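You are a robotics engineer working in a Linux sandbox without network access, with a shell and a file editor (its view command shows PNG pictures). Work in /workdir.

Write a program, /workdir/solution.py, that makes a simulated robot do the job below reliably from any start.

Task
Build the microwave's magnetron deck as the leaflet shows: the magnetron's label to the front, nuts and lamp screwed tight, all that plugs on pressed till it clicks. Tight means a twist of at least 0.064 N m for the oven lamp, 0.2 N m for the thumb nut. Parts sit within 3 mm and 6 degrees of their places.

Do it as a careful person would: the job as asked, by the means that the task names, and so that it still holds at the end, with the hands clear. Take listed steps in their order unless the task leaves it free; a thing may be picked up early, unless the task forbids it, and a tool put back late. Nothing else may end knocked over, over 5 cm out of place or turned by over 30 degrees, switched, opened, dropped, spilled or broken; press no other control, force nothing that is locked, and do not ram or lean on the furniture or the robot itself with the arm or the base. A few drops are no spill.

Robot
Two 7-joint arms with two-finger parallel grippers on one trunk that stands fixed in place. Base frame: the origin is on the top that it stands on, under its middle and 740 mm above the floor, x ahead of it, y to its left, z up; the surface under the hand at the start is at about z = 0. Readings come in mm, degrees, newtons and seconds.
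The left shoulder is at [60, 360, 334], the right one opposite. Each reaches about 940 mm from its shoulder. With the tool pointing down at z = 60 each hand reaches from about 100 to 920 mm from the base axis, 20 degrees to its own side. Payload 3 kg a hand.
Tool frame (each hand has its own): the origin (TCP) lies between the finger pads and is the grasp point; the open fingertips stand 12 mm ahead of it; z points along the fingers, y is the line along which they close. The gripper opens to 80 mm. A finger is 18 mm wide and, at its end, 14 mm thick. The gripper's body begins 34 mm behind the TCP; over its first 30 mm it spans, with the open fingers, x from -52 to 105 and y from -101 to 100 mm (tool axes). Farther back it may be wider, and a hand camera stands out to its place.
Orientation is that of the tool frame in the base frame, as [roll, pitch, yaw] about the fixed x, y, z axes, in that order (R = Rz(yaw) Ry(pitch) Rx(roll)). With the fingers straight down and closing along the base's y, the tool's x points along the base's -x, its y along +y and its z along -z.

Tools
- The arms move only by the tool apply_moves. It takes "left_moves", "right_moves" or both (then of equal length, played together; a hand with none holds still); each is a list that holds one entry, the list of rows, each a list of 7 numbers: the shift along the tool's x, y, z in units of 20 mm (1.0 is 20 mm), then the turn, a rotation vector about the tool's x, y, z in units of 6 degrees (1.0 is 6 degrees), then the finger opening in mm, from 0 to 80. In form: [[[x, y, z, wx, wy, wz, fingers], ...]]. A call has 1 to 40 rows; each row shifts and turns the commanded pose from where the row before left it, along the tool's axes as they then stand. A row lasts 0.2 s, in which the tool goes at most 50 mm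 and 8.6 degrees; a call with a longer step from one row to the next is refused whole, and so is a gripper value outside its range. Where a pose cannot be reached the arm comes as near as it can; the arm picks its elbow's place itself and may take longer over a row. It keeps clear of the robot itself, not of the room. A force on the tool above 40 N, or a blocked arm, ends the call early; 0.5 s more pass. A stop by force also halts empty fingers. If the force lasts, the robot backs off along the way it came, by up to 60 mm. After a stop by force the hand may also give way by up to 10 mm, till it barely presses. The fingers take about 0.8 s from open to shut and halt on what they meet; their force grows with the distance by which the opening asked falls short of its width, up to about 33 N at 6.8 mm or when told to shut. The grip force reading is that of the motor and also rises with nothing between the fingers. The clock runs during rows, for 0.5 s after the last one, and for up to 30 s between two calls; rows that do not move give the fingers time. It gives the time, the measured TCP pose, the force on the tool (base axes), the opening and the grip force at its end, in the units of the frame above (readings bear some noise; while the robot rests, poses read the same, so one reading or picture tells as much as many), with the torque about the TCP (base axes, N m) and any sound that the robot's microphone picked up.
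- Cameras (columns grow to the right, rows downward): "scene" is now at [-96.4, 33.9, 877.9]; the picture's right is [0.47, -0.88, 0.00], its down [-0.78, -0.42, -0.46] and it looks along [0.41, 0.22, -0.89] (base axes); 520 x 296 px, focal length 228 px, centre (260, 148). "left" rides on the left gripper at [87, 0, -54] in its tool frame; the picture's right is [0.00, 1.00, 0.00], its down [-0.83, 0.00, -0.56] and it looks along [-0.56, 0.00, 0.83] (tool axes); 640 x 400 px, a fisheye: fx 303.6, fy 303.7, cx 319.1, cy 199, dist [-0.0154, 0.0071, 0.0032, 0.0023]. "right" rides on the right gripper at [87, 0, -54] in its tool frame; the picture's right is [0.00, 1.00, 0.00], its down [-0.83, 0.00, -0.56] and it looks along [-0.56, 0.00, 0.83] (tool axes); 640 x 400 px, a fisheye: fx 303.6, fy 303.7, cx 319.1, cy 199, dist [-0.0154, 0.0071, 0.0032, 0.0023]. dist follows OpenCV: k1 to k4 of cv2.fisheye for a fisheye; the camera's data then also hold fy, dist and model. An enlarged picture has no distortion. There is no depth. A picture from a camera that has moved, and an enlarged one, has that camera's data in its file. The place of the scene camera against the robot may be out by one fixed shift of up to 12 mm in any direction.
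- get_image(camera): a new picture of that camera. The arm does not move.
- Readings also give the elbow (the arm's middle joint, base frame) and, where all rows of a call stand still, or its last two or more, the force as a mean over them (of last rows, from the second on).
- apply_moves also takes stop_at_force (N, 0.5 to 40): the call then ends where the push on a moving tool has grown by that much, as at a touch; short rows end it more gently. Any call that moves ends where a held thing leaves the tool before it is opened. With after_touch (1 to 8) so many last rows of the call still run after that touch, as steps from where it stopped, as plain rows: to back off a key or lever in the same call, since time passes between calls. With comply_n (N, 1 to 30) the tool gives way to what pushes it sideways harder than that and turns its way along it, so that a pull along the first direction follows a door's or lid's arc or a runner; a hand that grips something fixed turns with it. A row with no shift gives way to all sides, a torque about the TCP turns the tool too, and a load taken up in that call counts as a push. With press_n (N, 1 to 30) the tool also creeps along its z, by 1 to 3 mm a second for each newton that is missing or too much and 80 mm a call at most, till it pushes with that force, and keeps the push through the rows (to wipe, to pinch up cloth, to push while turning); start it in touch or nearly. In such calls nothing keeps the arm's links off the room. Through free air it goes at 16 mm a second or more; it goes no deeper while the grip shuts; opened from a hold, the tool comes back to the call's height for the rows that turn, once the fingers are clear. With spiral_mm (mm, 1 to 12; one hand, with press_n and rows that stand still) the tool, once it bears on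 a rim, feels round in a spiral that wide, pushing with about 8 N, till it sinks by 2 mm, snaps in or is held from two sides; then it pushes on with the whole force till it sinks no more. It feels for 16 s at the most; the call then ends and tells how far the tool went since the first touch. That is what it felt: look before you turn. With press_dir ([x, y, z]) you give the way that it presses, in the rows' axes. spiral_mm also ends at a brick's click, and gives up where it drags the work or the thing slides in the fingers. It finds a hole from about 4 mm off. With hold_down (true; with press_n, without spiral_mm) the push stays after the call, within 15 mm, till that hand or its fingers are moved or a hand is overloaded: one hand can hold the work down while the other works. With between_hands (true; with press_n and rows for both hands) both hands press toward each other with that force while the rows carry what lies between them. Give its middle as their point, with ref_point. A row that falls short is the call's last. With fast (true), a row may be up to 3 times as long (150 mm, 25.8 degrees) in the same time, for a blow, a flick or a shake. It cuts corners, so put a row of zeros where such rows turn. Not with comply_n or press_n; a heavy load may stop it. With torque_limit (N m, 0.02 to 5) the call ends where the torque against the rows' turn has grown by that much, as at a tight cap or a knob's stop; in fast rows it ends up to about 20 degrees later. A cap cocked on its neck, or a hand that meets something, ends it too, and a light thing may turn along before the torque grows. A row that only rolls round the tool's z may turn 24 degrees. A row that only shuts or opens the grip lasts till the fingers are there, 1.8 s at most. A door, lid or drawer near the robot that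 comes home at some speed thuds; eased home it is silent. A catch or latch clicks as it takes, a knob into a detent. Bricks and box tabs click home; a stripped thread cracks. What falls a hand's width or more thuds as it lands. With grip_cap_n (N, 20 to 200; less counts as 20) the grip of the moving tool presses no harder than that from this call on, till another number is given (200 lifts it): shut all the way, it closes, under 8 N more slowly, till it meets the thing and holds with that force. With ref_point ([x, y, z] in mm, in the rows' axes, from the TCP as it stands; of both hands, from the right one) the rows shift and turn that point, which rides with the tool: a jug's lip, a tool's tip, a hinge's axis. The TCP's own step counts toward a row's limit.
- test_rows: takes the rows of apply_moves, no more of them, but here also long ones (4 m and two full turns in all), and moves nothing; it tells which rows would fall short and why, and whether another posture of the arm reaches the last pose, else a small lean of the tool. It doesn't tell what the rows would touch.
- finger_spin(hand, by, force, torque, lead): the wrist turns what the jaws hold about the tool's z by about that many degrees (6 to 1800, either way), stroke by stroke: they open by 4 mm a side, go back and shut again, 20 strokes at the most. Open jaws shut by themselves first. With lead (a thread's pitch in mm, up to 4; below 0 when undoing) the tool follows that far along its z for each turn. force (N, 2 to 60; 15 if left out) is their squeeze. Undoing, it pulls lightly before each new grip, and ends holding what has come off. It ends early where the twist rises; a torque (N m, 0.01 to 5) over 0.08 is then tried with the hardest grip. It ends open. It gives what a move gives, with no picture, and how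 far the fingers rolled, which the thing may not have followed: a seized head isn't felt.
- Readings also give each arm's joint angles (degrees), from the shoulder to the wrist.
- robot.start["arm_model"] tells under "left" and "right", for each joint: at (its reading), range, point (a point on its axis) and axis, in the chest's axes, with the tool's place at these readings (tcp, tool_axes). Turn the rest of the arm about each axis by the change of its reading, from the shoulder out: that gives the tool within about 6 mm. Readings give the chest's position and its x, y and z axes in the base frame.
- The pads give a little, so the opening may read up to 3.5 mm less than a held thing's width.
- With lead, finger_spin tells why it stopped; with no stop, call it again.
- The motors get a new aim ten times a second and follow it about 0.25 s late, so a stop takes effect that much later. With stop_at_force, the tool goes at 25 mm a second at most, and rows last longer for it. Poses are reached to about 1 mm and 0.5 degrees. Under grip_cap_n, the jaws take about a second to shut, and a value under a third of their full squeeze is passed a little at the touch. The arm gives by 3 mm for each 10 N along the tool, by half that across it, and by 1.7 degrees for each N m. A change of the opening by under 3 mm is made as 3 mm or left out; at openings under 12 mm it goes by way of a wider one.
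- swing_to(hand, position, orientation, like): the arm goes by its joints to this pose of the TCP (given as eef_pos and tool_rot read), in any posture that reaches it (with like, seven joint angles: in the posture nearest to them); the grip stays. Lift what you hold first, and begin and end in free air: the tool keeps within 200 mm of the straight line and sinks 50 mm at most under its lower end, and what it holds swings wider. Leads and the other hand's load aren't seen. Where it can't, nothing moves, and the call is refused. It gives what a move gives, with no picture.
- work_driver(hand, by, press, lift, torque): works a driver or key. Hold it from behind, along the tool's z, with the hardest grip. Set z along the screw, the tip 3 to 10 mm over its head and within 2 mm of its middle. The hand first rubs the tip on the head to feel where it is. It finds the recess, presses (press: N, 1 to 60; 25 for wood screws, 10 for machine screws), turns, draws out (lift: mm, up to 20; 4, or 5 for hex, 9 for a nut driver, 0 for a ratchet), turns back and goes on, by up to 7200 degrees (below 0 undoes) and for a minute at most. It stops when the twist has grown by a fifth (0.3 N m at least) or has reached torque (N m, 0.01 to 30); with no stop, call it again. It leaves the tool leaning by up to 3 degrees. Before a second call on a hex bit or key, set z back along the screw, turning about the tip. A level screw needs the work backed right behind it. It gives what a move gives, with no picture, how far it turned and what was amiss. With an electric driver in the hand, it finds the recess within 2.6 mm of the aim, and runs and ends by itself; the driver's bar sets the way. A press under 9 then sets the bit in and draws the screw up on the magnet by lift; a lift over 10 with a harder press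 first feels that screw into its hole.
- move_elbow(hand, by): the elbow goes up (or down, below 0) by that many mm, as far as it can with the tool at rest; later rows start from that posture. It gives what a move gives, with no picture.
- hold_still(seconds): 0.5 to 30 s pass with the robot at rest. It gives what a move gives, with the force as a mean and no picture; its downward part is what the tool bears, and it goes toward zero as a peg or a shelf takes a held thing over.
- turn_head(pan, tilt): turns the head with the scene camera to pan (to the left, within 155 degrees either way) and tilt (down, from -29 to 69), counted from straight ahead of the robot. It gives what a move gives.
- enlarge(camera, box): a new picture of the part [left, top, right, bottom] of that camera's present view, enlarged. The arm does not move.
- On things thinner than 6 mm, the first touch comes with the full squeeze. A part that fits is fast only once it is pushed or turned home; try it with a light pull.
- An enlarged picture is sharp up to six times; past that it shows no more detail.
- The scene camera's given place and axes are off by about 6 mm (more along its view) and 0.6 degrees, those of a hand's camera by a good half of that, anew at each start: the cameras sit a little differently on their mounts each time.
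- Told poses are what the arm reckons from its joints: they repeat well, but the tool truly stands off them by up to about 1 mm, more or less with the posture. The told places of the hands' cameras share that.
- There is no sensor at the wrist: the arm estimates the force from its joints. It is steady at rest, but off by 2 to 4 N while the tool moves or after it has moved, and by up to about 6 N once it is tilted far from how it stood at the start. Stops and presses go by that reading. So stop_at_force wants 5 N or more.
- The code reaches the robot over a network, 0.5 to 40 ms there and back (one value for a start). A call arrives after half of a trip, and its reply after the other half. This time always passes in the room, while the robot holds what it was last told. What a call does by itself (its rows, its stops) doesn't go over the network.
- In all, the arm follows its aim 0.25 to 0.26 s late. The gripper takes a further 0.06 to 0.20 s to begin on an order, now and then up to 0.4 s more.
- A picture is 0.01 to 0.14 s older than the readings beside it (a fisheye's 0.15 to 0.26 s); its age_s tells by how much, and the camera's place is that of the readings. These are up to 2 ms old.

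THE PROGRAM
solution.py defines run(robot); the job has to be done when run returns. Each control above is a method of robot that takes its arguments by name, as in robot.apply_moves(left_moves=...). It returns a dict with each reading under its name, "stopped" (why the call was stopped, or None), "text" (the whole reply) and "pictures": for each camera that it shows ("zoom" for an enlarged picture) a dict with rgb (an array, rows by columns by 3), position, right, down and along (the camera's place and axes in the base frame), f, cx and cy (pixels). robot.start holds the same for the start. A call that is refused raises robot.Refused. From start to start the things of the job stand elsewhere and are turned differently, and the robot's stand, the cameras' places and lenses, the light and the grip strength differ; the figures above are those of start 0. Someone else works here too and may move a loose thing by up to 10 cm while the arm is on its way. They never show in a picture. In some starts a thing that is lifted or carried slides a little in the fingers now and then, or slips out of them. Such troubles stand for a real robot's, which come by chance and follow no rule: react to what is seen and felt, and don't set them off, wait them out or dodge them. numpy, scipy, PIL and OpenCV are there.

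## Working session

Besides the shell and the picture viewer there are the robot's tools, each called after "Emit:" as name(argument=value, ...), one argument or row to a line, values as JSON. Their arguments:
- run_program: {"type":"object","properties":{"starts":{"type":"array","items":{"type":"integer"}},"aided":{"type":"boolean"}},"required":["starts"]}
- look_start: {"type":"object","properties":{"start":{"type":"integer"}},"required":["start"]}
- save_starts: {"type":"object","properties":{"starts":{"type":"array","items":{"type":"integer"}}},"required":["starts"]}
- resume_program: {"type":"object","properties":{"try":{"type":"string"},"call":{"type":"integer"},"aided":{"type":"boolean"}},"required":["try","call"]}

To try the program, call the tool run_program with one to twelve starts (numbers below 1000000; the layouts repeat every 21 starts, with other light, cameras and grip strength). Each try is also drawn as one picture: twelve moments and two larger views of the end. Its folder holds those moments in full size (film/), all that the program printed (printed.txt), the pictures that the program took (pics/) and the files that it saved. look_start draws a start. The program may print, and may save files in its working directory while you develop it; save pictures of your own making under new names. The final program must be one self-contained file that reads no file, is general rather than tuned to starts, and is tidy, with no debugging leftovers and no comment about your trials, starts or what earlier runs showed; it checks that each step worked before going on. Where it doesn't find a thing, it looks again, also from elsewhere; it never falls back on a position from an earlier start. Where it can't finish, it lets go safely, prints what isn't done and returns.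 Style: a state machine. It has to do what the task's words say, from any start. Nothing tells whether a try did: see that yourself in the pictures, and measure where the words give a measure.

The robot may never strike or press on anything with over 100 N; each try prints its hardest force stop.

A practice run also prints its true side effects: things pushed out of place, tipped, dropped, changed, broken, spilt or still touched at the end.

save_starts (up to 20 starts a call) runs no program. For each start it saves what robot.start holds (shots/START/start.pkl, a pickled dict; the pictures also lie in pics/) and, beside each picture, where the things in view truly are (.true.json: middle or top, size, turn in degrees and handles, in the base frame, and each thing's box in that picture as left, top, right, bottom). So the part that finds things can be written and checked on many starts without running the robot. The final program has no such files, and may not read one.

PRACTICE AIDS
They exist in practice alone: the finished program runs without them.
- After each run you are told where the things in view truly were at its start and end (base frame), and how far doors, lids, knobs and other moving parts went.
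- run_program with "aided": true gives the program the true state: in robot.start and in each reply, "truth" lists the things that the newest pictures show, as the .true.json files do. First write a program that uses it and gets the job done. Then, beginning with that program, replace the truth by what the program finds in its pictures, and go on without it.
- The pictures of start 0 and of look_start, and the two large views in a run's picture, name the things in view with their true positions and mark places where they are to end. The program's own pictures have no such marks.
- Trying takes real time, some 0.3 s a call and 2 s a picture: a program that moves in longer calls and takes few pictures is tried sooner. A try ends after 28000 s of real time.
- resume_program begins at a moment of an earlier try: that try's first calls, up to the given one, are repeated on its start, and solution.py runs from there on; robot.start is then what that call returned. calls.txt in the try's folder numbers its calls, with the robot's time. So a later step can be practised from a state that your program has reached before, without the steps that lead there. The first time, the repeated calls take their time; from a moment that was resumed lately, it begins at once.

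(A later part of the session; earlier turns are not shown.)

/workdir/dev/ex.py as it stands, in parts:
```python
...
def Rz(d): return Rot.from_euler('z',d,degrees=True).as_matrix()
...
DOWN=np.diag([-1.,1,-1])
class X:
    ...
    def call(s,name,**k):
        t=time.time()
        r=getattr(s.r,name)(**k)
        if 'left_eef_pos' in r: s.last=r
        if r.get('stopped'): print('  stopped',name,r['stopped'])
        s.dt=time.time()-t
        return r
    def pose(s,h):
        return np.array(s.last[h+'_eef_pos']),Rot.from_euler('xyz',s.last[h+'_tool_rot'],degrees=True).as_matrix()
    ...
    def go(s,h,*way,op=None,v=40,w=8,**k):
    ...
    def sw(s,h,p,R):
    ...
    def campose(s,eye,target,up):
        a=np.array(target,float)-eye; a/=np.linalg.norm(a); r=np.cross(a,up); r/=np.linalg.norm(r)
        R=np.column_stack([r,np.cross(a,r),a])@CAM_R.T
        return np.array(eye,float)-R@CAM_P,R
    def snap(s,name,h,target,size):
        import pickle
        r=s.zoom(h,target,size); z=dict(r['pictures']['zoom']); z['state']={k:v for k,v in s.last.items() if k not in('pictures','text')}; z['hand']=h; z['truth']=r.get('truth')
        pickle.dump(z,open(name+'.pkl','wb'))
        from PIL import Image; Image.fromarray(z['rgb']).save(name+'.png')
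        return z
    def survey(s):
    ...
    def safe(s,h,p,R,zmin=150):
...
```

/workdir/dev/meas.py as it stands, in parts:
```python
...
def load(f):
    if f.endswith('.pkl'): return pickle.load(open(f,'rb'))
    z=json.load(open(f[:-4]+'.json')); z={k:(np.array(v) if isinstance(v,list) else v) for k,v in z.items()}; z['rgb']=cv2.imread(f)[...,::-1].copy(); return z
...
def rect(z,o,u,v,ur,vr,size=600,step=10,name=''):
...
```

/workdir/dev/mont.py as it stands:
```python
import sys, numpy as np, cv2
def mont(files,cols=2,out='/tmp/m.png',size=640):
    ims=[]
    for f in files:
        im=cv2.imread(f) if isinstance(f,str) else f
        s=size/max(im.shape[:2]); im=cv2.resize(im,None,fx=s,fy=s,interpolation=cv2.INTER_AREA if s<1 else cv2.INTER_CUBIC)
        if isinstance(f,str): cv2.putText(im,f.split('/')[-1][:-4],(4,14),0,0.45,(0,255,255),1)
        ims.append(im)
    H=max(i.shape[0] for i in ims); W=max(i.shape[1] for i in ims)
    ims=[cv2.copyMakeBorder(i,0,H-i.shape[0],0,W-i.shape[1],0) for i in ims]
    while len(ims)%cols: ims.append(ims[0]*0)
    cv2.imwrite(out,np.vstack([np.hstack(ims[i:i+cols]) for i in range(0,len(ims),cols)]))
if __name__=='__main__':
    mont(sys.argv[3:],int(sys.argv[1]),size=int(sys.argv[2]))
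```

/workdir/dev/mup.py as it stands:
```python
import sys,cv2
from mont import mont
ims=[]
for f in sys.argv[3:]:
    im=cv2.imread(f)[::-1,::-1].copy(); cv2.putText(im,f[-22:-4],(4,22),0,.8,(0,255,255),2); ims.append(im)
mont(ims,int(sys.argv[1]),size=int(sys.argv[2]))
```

View /tmp/m.png

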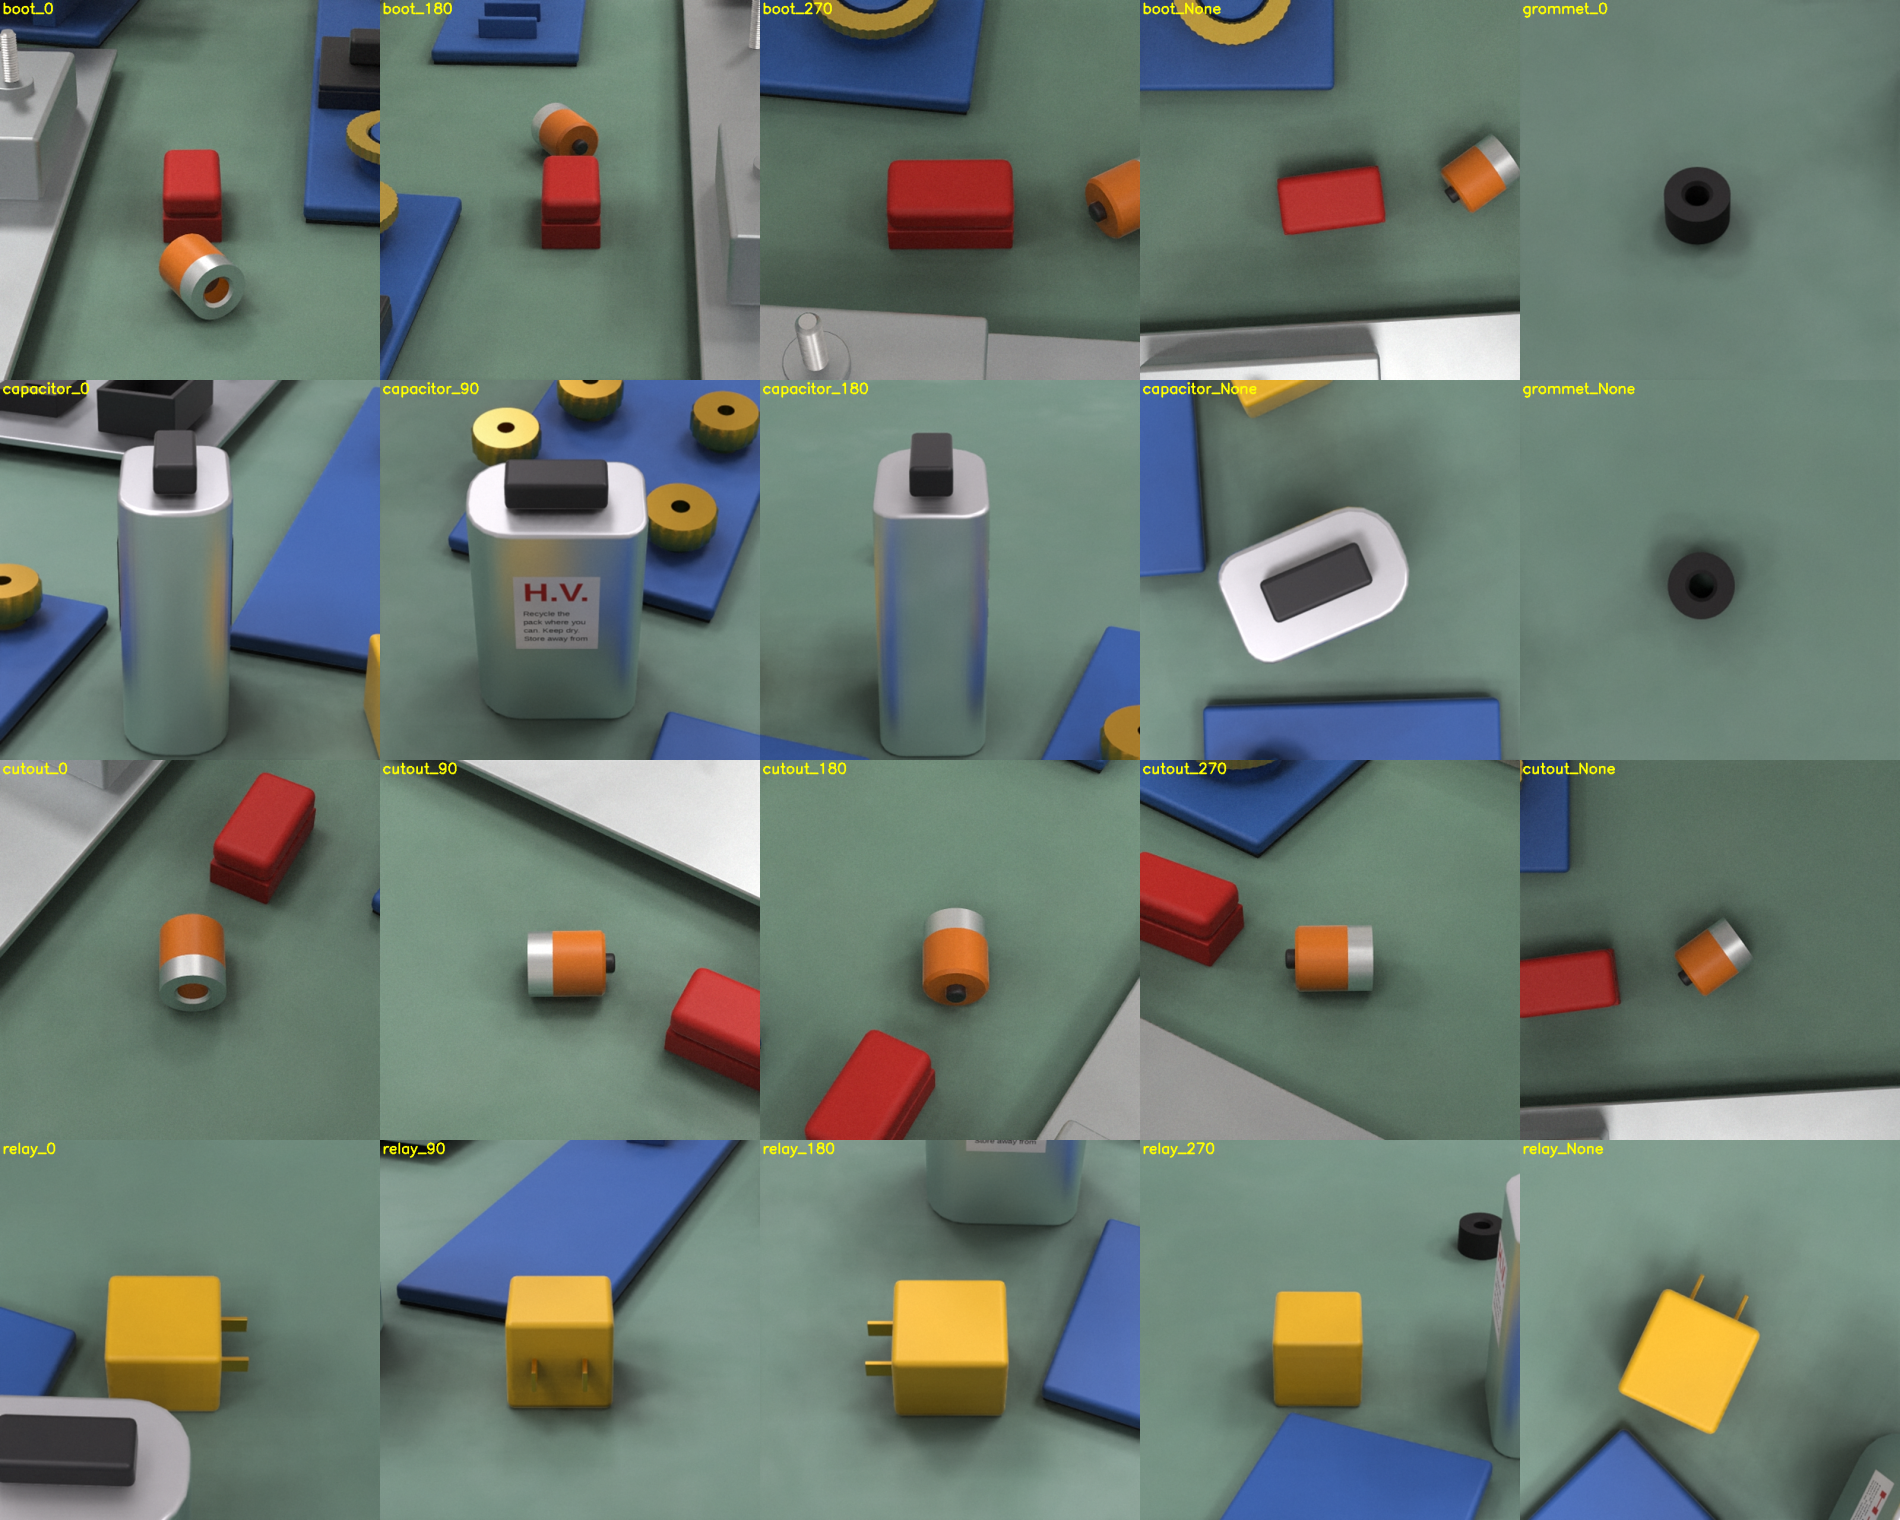

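```bash
cd /workdir/runs/007_start2; python3 ../../dev/mup.py 5 380 duct_{90,180,None}.png ../007_start4/duct_{270,None}.png fuse_{0,270,None}.png gasket_{270,None}.png lamp_{90,180}.png ../007_start4/lamp_270.png lid_270.png ../007_start4/lid_180.png ../007_start4/motor_{90,180,None}.png nut_{0,None}.png wheel_{0,None}.png ../007_start4/nut_180.png ../007_start4/lid_None.png motor_270.png
```

```text
(no output)
```

View /tmp/m.png

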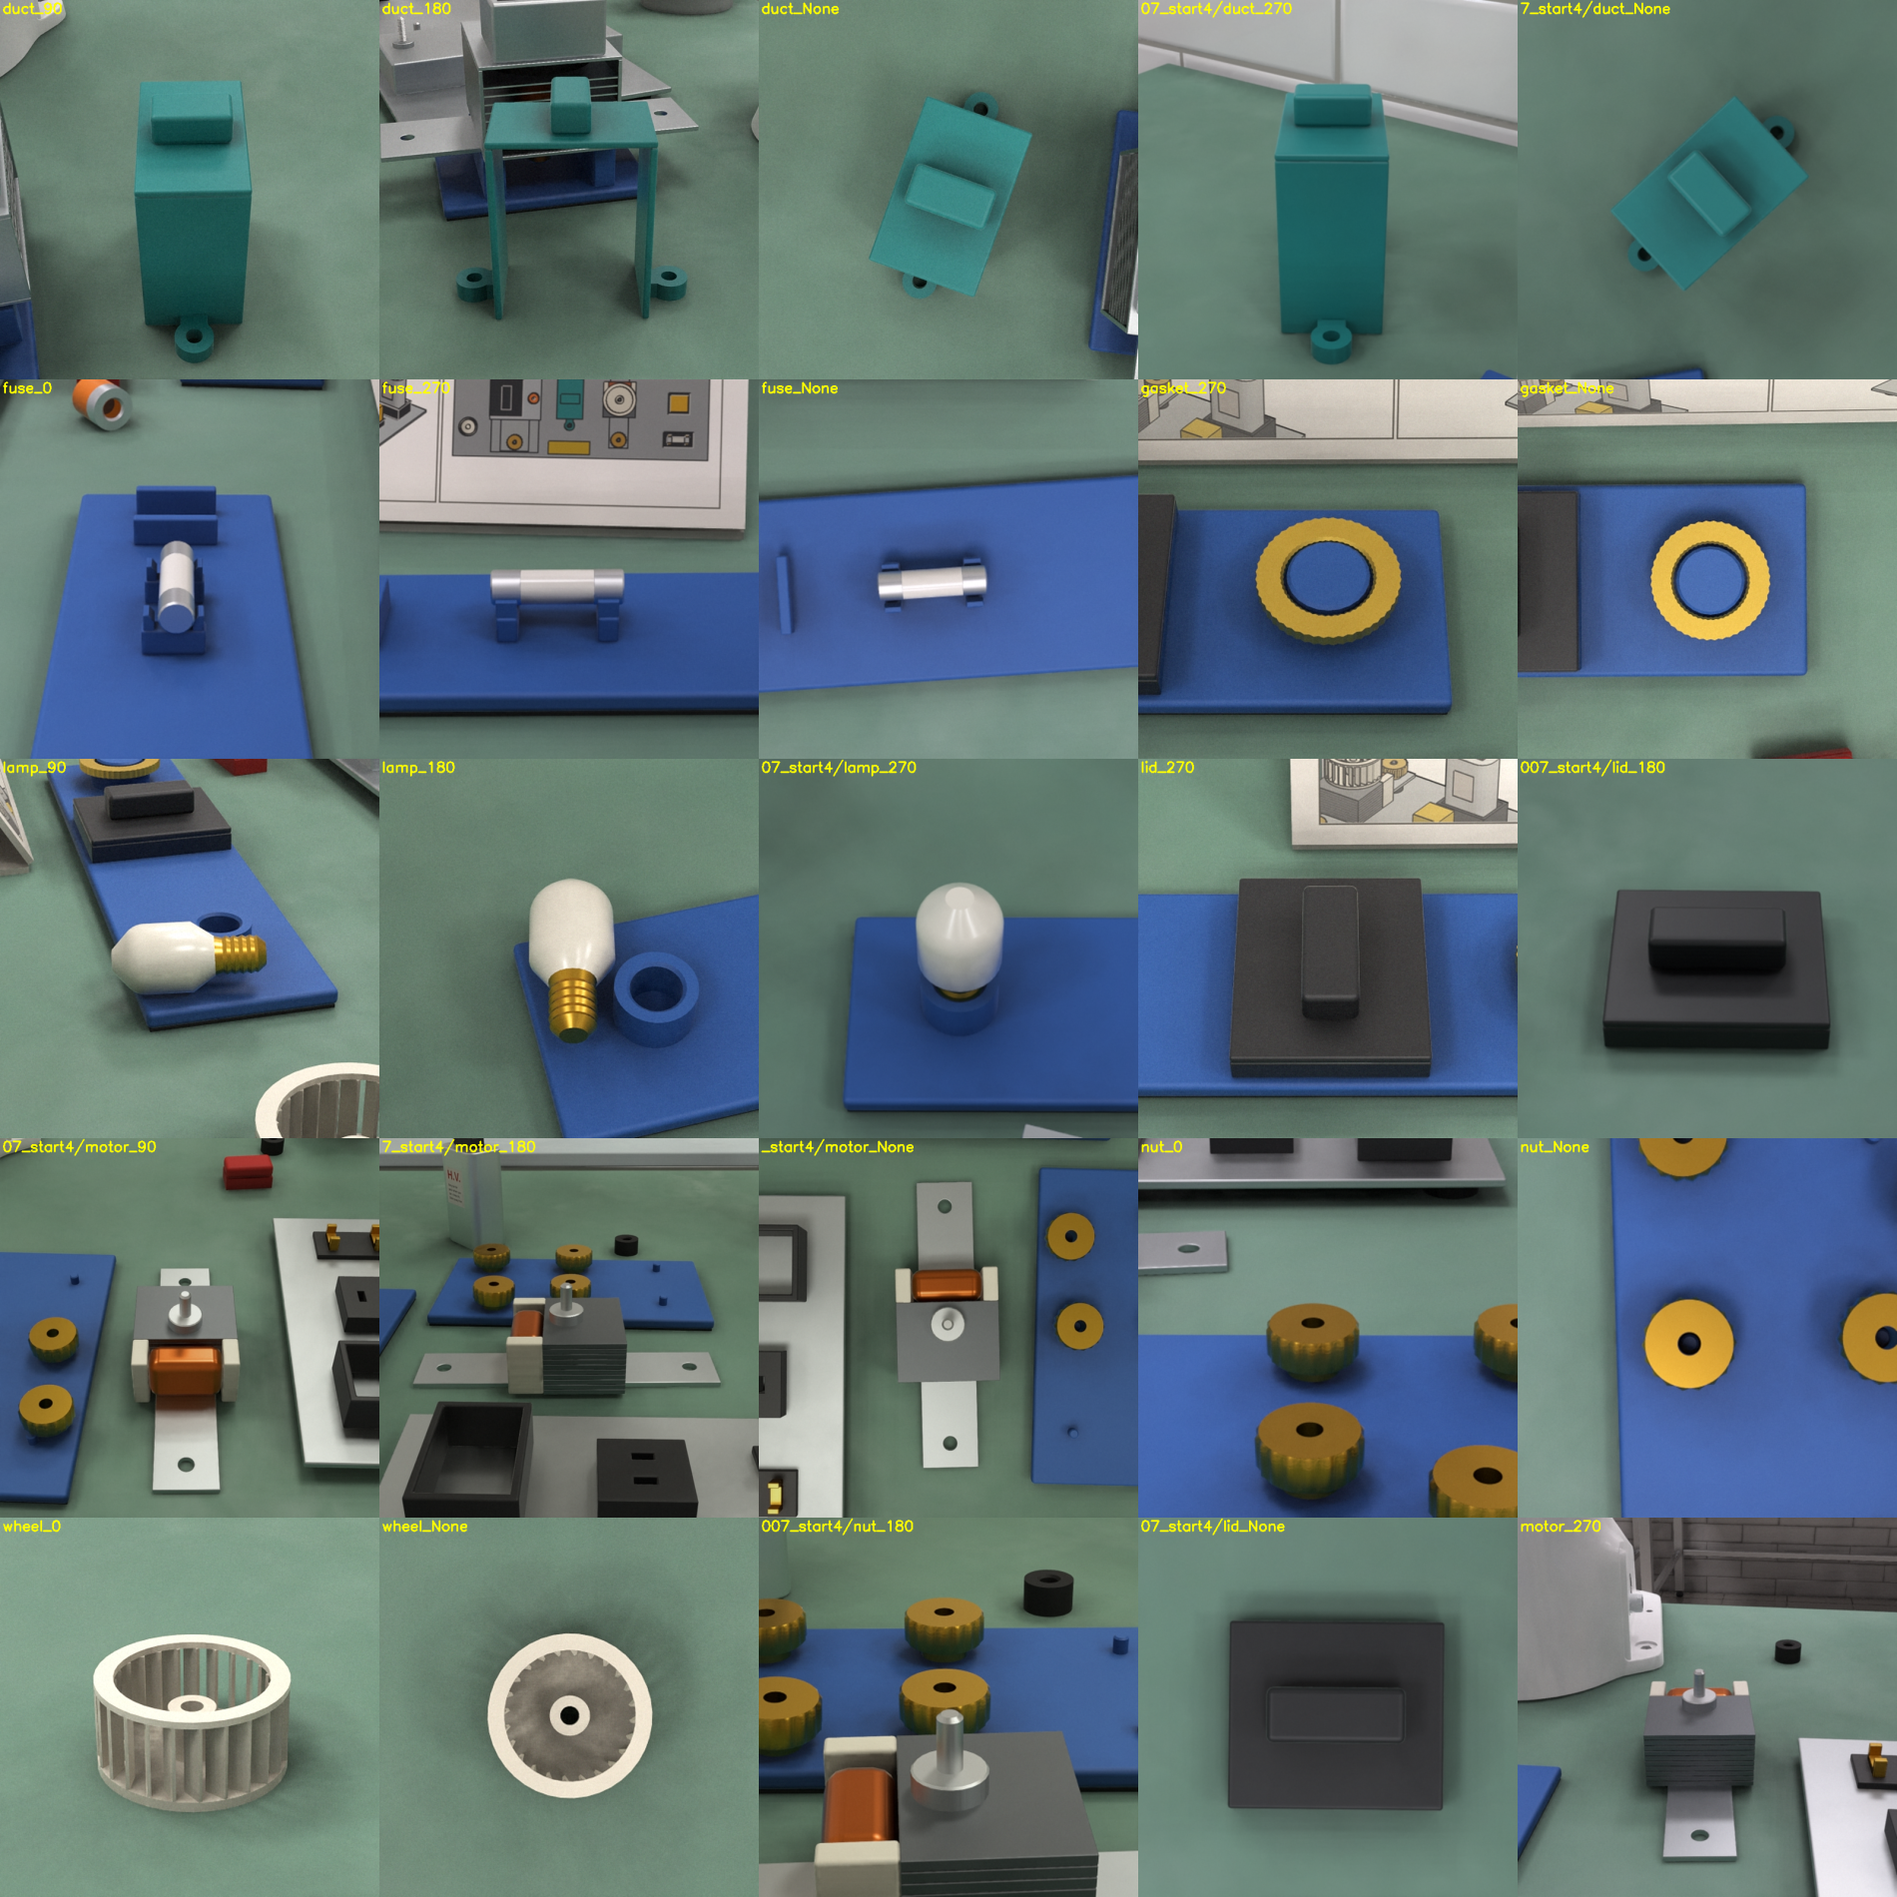

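```bash
cd /workdir; for s in 2 4; do ls --time-style=full-iso -ltr runs/007_start$s/*.pkl | sed -n '1p;$p' | awk '{print $7,$9}'; done; python3 -c "
import json,collections
D=collections.defaultdict(list)
for s in range(20):
    th={}
    for c in ['scene','left','right']:
        for t in json.load(open(f'shots/{s}/pics/000_{c}.true.json'))['things']: th[(t['name'],tuple(t['centre']))]=t
    for t in th.values(): D[t['name']].append((s,t))
for n,l in D.items():
    import numpy as np
    c=np.array([t['centre'] for s,t in l])
    print(n,len(l),'x',c[:,0].min(),c[:,0].max(),'y',c[:,1].min(),c[:,1].max(),dict(collections.Counter((t['tilt'],int(t['centre'][2])) for s,t in l)))
print([(s,int(t['centre'][0]),int(t['centre'][1]),int(t['yaw'])) for s,t in D['magnetron deck']])
print([(s,int(t['centre'][0]),int(t['centre'][1]),int(t['yaw']),t['tilt']) for s,t in D['magnetron']])
"
```

```text
19:46:25.220029164 runs/007_start2/gasket_None.pkl
19:51:47.731096512 runs/007_start2/relay_270.pkl
19:46:23.129817519 runs/007_start4/gasket_None.pkl
19:50:55.505846570 runs/007_start4/grommet_180.pkl
magnetron deck 20 x 253.0 315.0 y -50.0 279.0 {(0, 30): 20}
mesh gasket 20 x 428.0 480.0 y 26.0 370.0 {(0, 19): 20}
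magnetron 20 x 208.0 330.0 y 288.0 594.0 {(0, 65): 17, (14, 54): 1, (18, 59): 1, (3, 64): 1}
fan motor 20 x 72.0 606.0 y -343.0 80.0 {(0, 27): 20}
air duct 20 x 137.0 596.0 y 369.0 767.0 {(0, 50): 20}
capacitor 19 x 285.0 630.0 y -518.0 1.0 {(0, 45): 13, (0, 53): 3, (90, 16): 3}
rubber grommet 14 x 259.0 573.0 y -458.0 -24.0 {(0, 6): 14}
thumb nut 77 x 226.0 388.0 y -471.0 -92.0 {(0, 16): 71, (3, 16): 5, (4, 16): 1}
thermal cutout 19 x 139.0 646.0 y 80.0 680.0 {(90, 10): 15, (65, 14): 1, (90, 18): 3}
filter box lid 20 x 238.0 585.0 y 101.0 699.0 {(0, 12): 11, (0, 20): 7, (8, 17): 1, (6, 16): 1}
blower wheel 16 x 27.0 473.0 y -10.0 736.0 {(0, 14): 16}
cartridge fuse 20 x 429.0 479.0 y -235.0 85.0 {(9, 21): 20}
power relay 19 x 90.0 652.0 y -401.0 230.0 {(98, 19): 1, (90, 22): 3, (90, 14): 13, (90, 18): 1, (105, 19): 1}
terminal boot 12 x 100.0 640.0 y -604.0 150.0 {(0, 10): 9, (90, 10): 2, (21, 15): 1}
oven lamp 3 x 461.0 478.0 y 345.0 470.0 {(93, 20): 1, (0, 35): 2}
parts board 1 x 478.0 478.0 y 270.0 270.0 {(0, 11): 1}
[(0, 280, 250, -90), (1, 310, 58, -94), (2, 261, 49, -87), (3, 306, 275, -91), (4, 292, 135, -91), (5, 313, 50, -90), (6, 297, 155, -87), (7, 253, 54, -97), (8, 309, -40, -90), (9, 307, 279, -92), (10, 266, 164, -99), (11, 269, 69, -95), (12, 313, 150, -90), (13, 315, 56, -91), (14, 269, 99, -88), (15, 298, 147, -91), (16, 309, 233, -91), (17, 313, 266, -90), (18, 284, 255, -87), (19, 313, -50, -90)]
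[(0, 211, 543, -88, 0), (1, 237, 381, 84, 14), (2, 281, 342, -97, 0), (3, 321, 594, -100, 0), (4, 330, 452, -105, 0), (5, 231, 391, -118, 0), (6, 323, 498, -75, 0), (7, 288, 368, -82, 0), (8, 285, 288, -89, 0), (9, 308, 555, -90, 0), (10, 308, 455, -90, 0), (11, 319, 363, -84, 0), (12, 301, 487, -108, 0), (13, 318, 344, -85, 0), (14, 264, 408, -93, 0), (15, 270, 455, -92, 0), (16, 231, 546, -94, 18), (17, 330, 554, -81, 0), (18, 208, 586, -78, 0), (19, 271, 288, 149, 3)]
```

```bash
cd /workdir
cat > solution.py <<'EOF'
import sys; sys.path.insert(0,'/workdir/dev')
from ex import *
import io, contextlib
def run(robot):
    x=X(robot)
    buf=io.StringIO()
    with contextlib.redirect_stdout(buf):
        th=x.survey(); deck=[t for t in th if t['name']=='magnetron deck'][0]
        D=np.array(deck['centre'])*[1,1,0]; RD=Rz(deck['yaw'])
        park={'left':([300,700,350],Rz(50)@DOWN),'right':([300,-600,350],Rz(-50)@DOWN)}
        for h in('left','right'):
            for op in (0,20,40,80):
                p,R=x.pose(h); x.go(h,(p,R),(p,R),(p,R),(p,R),(p,R),op=op); x.snap(f'own_{h}_{op}',h,x.pose(h)[0],70 if op<50 else 130)
            for k,(loc,size) in enumerate([([-140,0,30],230),([20,0,15],230),([160,0,20],210),([0,0,15],480)]):
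              c=D+RD@np.array(loc)
              for az,el in [(180,89.9),(100,40),(-100,40),(0,45),(180,50),(45,55),(-45,55)]:
                  if (k==3 or h=='right') and az in(45,-45,180) and el<80: continue
                  for dist in (330,400) if k<3 else (450,):
                    d=Rz(az)@np.array([np.cos(np.radians(el)),0,np.sin(np.radians(el))])
                    p,R=x.campose(c+d*dist,c,[0,0,-1])
                    if x.safe(h,p,R) is None: continue
                    if x.sw(h,p,R) is None: continue
                    if k==0 and h=='left': x.snap(f'early_{h}_{k}_{az}_{int(el)}',h,c,size)
                    x.call('hold_still',seconds=.5)
                    x.snap(f'deck_{h}_{k}_{az}_{int(el)}',h,c,size); break
            x.sw(h,*park[h])
        for k,b in enumerate([[0,0,520,296],[170,20,400,150]]):
            z=x.call('enlarge',camera='scene',box=b)
    open('log.txt','w').write(buf.getvalue())
EOF
```

```text
(no output)
```

Emit:
run_program(
  starts=[2,4],
  aided=true,
)

```text
start 2: the program ran to its end; ended at 143 s after 99 calls; force stops 0; side effects: none; picture: runs/008_start2/film.png
truly, at the start (base frame, mm): magnetron deck middle [261.0, 49.0, 30.0], turned -87.0 degrees; mesh gasket middle [474.0, 173.0, 19.0], turned -90.0 degrees; magnetron middle [281.0, 342.0, 65.0], turned -97.0 degrees; fan motor middle [181.0, -223.0, 27.0], turned 97.0 degrees; air duct middle [303.0, 458.0, 50.0], turned -110.0 degrees; capacitor middle [431.0, -325.0, 45.0], turned -67.0 degrees; rubber grommet middle [483.0, -421.0, 6.0], turned -3.0 degrees; thumb nut middle [299.0, -311.0, 16.0], turned -88.0 degrees; thumb nut middle [301.0, -367.0, 16.0], turned -88.0 degrees; thumb nut middle [359.0, -309.0, 16.0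], turned -88.0 degrees; thumb nut middle [342.0, -384.0, 16.0], turned 169.0 degrees; thermal cutout middle [407.0, 88.0, 10.0], turned -55.0 degrees; filter box lid middle [474.0, 248.0, 20.0], turned -90.0 degrees; blower wheel middle [473.0, 508.0, 14.0], turned -106.0 degrees; cartridge fuse middle [456.0, -100.0, 21.0], turned -86.0 degrees; power relay middle [507.0, -313.0, 14.0], turned -155.0 degrees
truly, at the end (base frame, mm): magnetron deck middle [261.0, 49.0, 30.0], turned -87.0 degrees; mesh gasket middle [474.0, 173.0, 19.0], turned -90.0 degrees; magnetron middle [281.0, 342.0, 65.0], turned -97.0 degrees; fan motor middle [181.0, -223.0, 27.0], turned 97.0 degrees; air duct middle [303.0, 458.0, 50.0], turned -110.0 degrees; capacitor middle [431.0, -325.0, 45.0], turned -67.0 degrees; rubber grommet middle [483.0, -421.0, 6.0], turned -3.0 degrees; thumb nut middle [299.0, -311.0, 16.0], turned -88.0 degrees; thumb nut middle [301.0, -367.0, 16.0], turned -88.0 degrees; thumb nut middle [359.0, -309.0, 16.0], turned -88.0 degrees; thumb nut middle [342.0, -384.0, 16.0], turned 169.0 degrees; thermal cutout middle [407.0, 88.0, 10.0], turned -55.0 degrees; filter box lid middle [474.0, 248.0, 20.0], turned -90.0 degrees; blower wheel middle [473.0, 508.0, 14.0], turned -106.0 degrees; cartridge fuse middle [456.0, -100.0, 21.0], turned -86.0 degrees; power relay middle [507.0, -313.0, 14.0], turned -155.0 degrees

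start 4: the program ran to its end; ended at 146 s after 102 calls; force stops 0; side effects: none; picture: runs/008_start4/film.png
truly, at the start (base frame, mm): magnetron deck middle [292.0, 135.0, 30.0], turned -91.0 degrees; mesh gasket middle [478.0, 270.0, 19.0], turned -90.0 degrees; magnetron middle [330.0, 452.0, 65.0], turned -105.0 degrees; fan motor middle [316.0, -138.0, 27.0], turned -89.0 degrees; air duct middle [532.0, 591.0, 50.0], turned -57.0 degrees; capacitor middle [398.0, -349.0, 45.0], turned -47.0 degrees; thumb nut middle [315.0, -210.0, 16.0], turned -92.0 degrees; thumb nut middle [313.0, -266.0, 16.0], turned -92.0 degrees; thumb nut middle [364.0, -205.0, 16.0], turned 11.0 degrees; thumb nut middle [373.0, -268.0, 16.0], turned -92.0 degrees; thermal cutout middle [465.0, 80.0, 10.0], turned -113.0 degrees; filter box lid middle [238.0, 583.0, 12.0], turned 180.0 degrees; blower wheel middle [42.0, 531.0, 14.0], turned 22.0 degrees; cartridge fuse middle [464.0, -48.0, 21.0], turned -92.0 degrees; power relay middle [652.0, -196.0, 14.0], turned -3.0 degrees; terminal boot middle [124.0, -92.0, 10.0], turned 96.0 degrees
truly, at the end (base frame, mm): magnetron deck middle [292.0, 135.0, 30.0], turned -91.0 degrees; mesh gasket middle [478.0, 270.0, 19.0], turned -90.0 degrees; magnetron middle [330.0, 452.0, 65.0], turned -105.0 degrees; fan motor middle [316.0, -138.0, 27.0], turned -89.0 degrees; air duct middle [532.0, 591.0, 50.0], turned -57.0 degrees; capacitor middle [398.0, -349.0, 45.0], turned -47.0 degrees; rubber grommet middle [271.0, -322.0, 6.0], turned -118.0 degrees; thumb nut middle [315.0, -210.0, 16.0], turned -92.0 degrees; thumb nut middle [313.0, -266.0, 16.0], turned -92.0 degrees; thumb nut middle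 [364.0, -205.0, 16.0], turned 11.0 degrees; thumb nut middle [373.0, -268.0, 16.0], turned -92.0 degrees; thermal cutout middle [465.0, 80.0, 10.0], turned -113.0 degrees; filter box lid middle [238.0, 583.0, 12.0], turned 180.0 degrees; blower wheel middle [42.0, 531.0, 14.0], turned 22.0 degrees; cartridge fuse middle [464.0, -48.0, 21.0], turned -92.0 degrees; power relay middle [652.0, -196.0, 14.0], turned -3.0 degrees
```

```bash
cd /workdir/dev; ls ../runs/008_start2/deck*.pkl | xargs -n1 basename | tr '\n' ' '; python3 -c "
from meas import *; from mont import mont
d='../runs/008_start2/'
D=np.array([261,49,0.]); RD=Rot.from_euler('z',-87,degrees=True).as_matrix(); X,Y,Z=RD.T
ims=[]
ims.append(rect(load(d+'deck_left_0_180_89.pkl'),D+Z*38,X,Y,(-230,-20),(-105,105),640,name='z=38'))
ims.append(rect(load(d+'deck_left_1_180_89.pkl'),D+Z*12,X,Y,(-85,125),(-105,105),640,name='z=12'))
ims.append(rect(load(d+'deck_left_2_180_89.pkl'),D+Z*22,X,Y,(60,240),(-90,90),640,name='z=22'))
for f in ['deck_left_0_100_40','deck_right_2_-100_40','deck_left_2_0_45']:
    try: ims.append(load(d+f+'.pkl')['rgb'][::-1,::-1,::-1].copy())
    except Exception as e: print(e)
mont(ims,3,size=640)
"
```

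```text
deck_left_0_-100_40.pkl deck_left_0_-45_55.pkl deck_left_0_0_45.pkl deck_left_0_180_89.pkl deck_left_0_45_55.pkl deck_left_1_-45_55.pkl deck_left_1_0_45.pkl deck_left_1_180_89.pkl deck_left_1_45_55.pkl deck_left_2_-45_55.pkl deck_left_2_0_45.pkl deck_left_2_100_40.pkl deck_left_2_180_89.pkl deck_left_2_45_55.pkl deck_left_3_180_89.pkl deck_right_0_0_45.pkl deck_right_0_180_89.pkl deck_right_1_0_45.pkl deck_right_1_180_89.pkl deck_right_2_0_45.pkl deck_right_2_100_40.pkl deck_right_2_180_89.pkl deck_right_3_180_89.pkl [Errno 2] No such file or directory: '../runs/008_start2/deck_left_0_100_40.pkl'
[Errno 2] No such file or directory: '../runs/008_start2/deck_right_2_-100_40.pkl'
```

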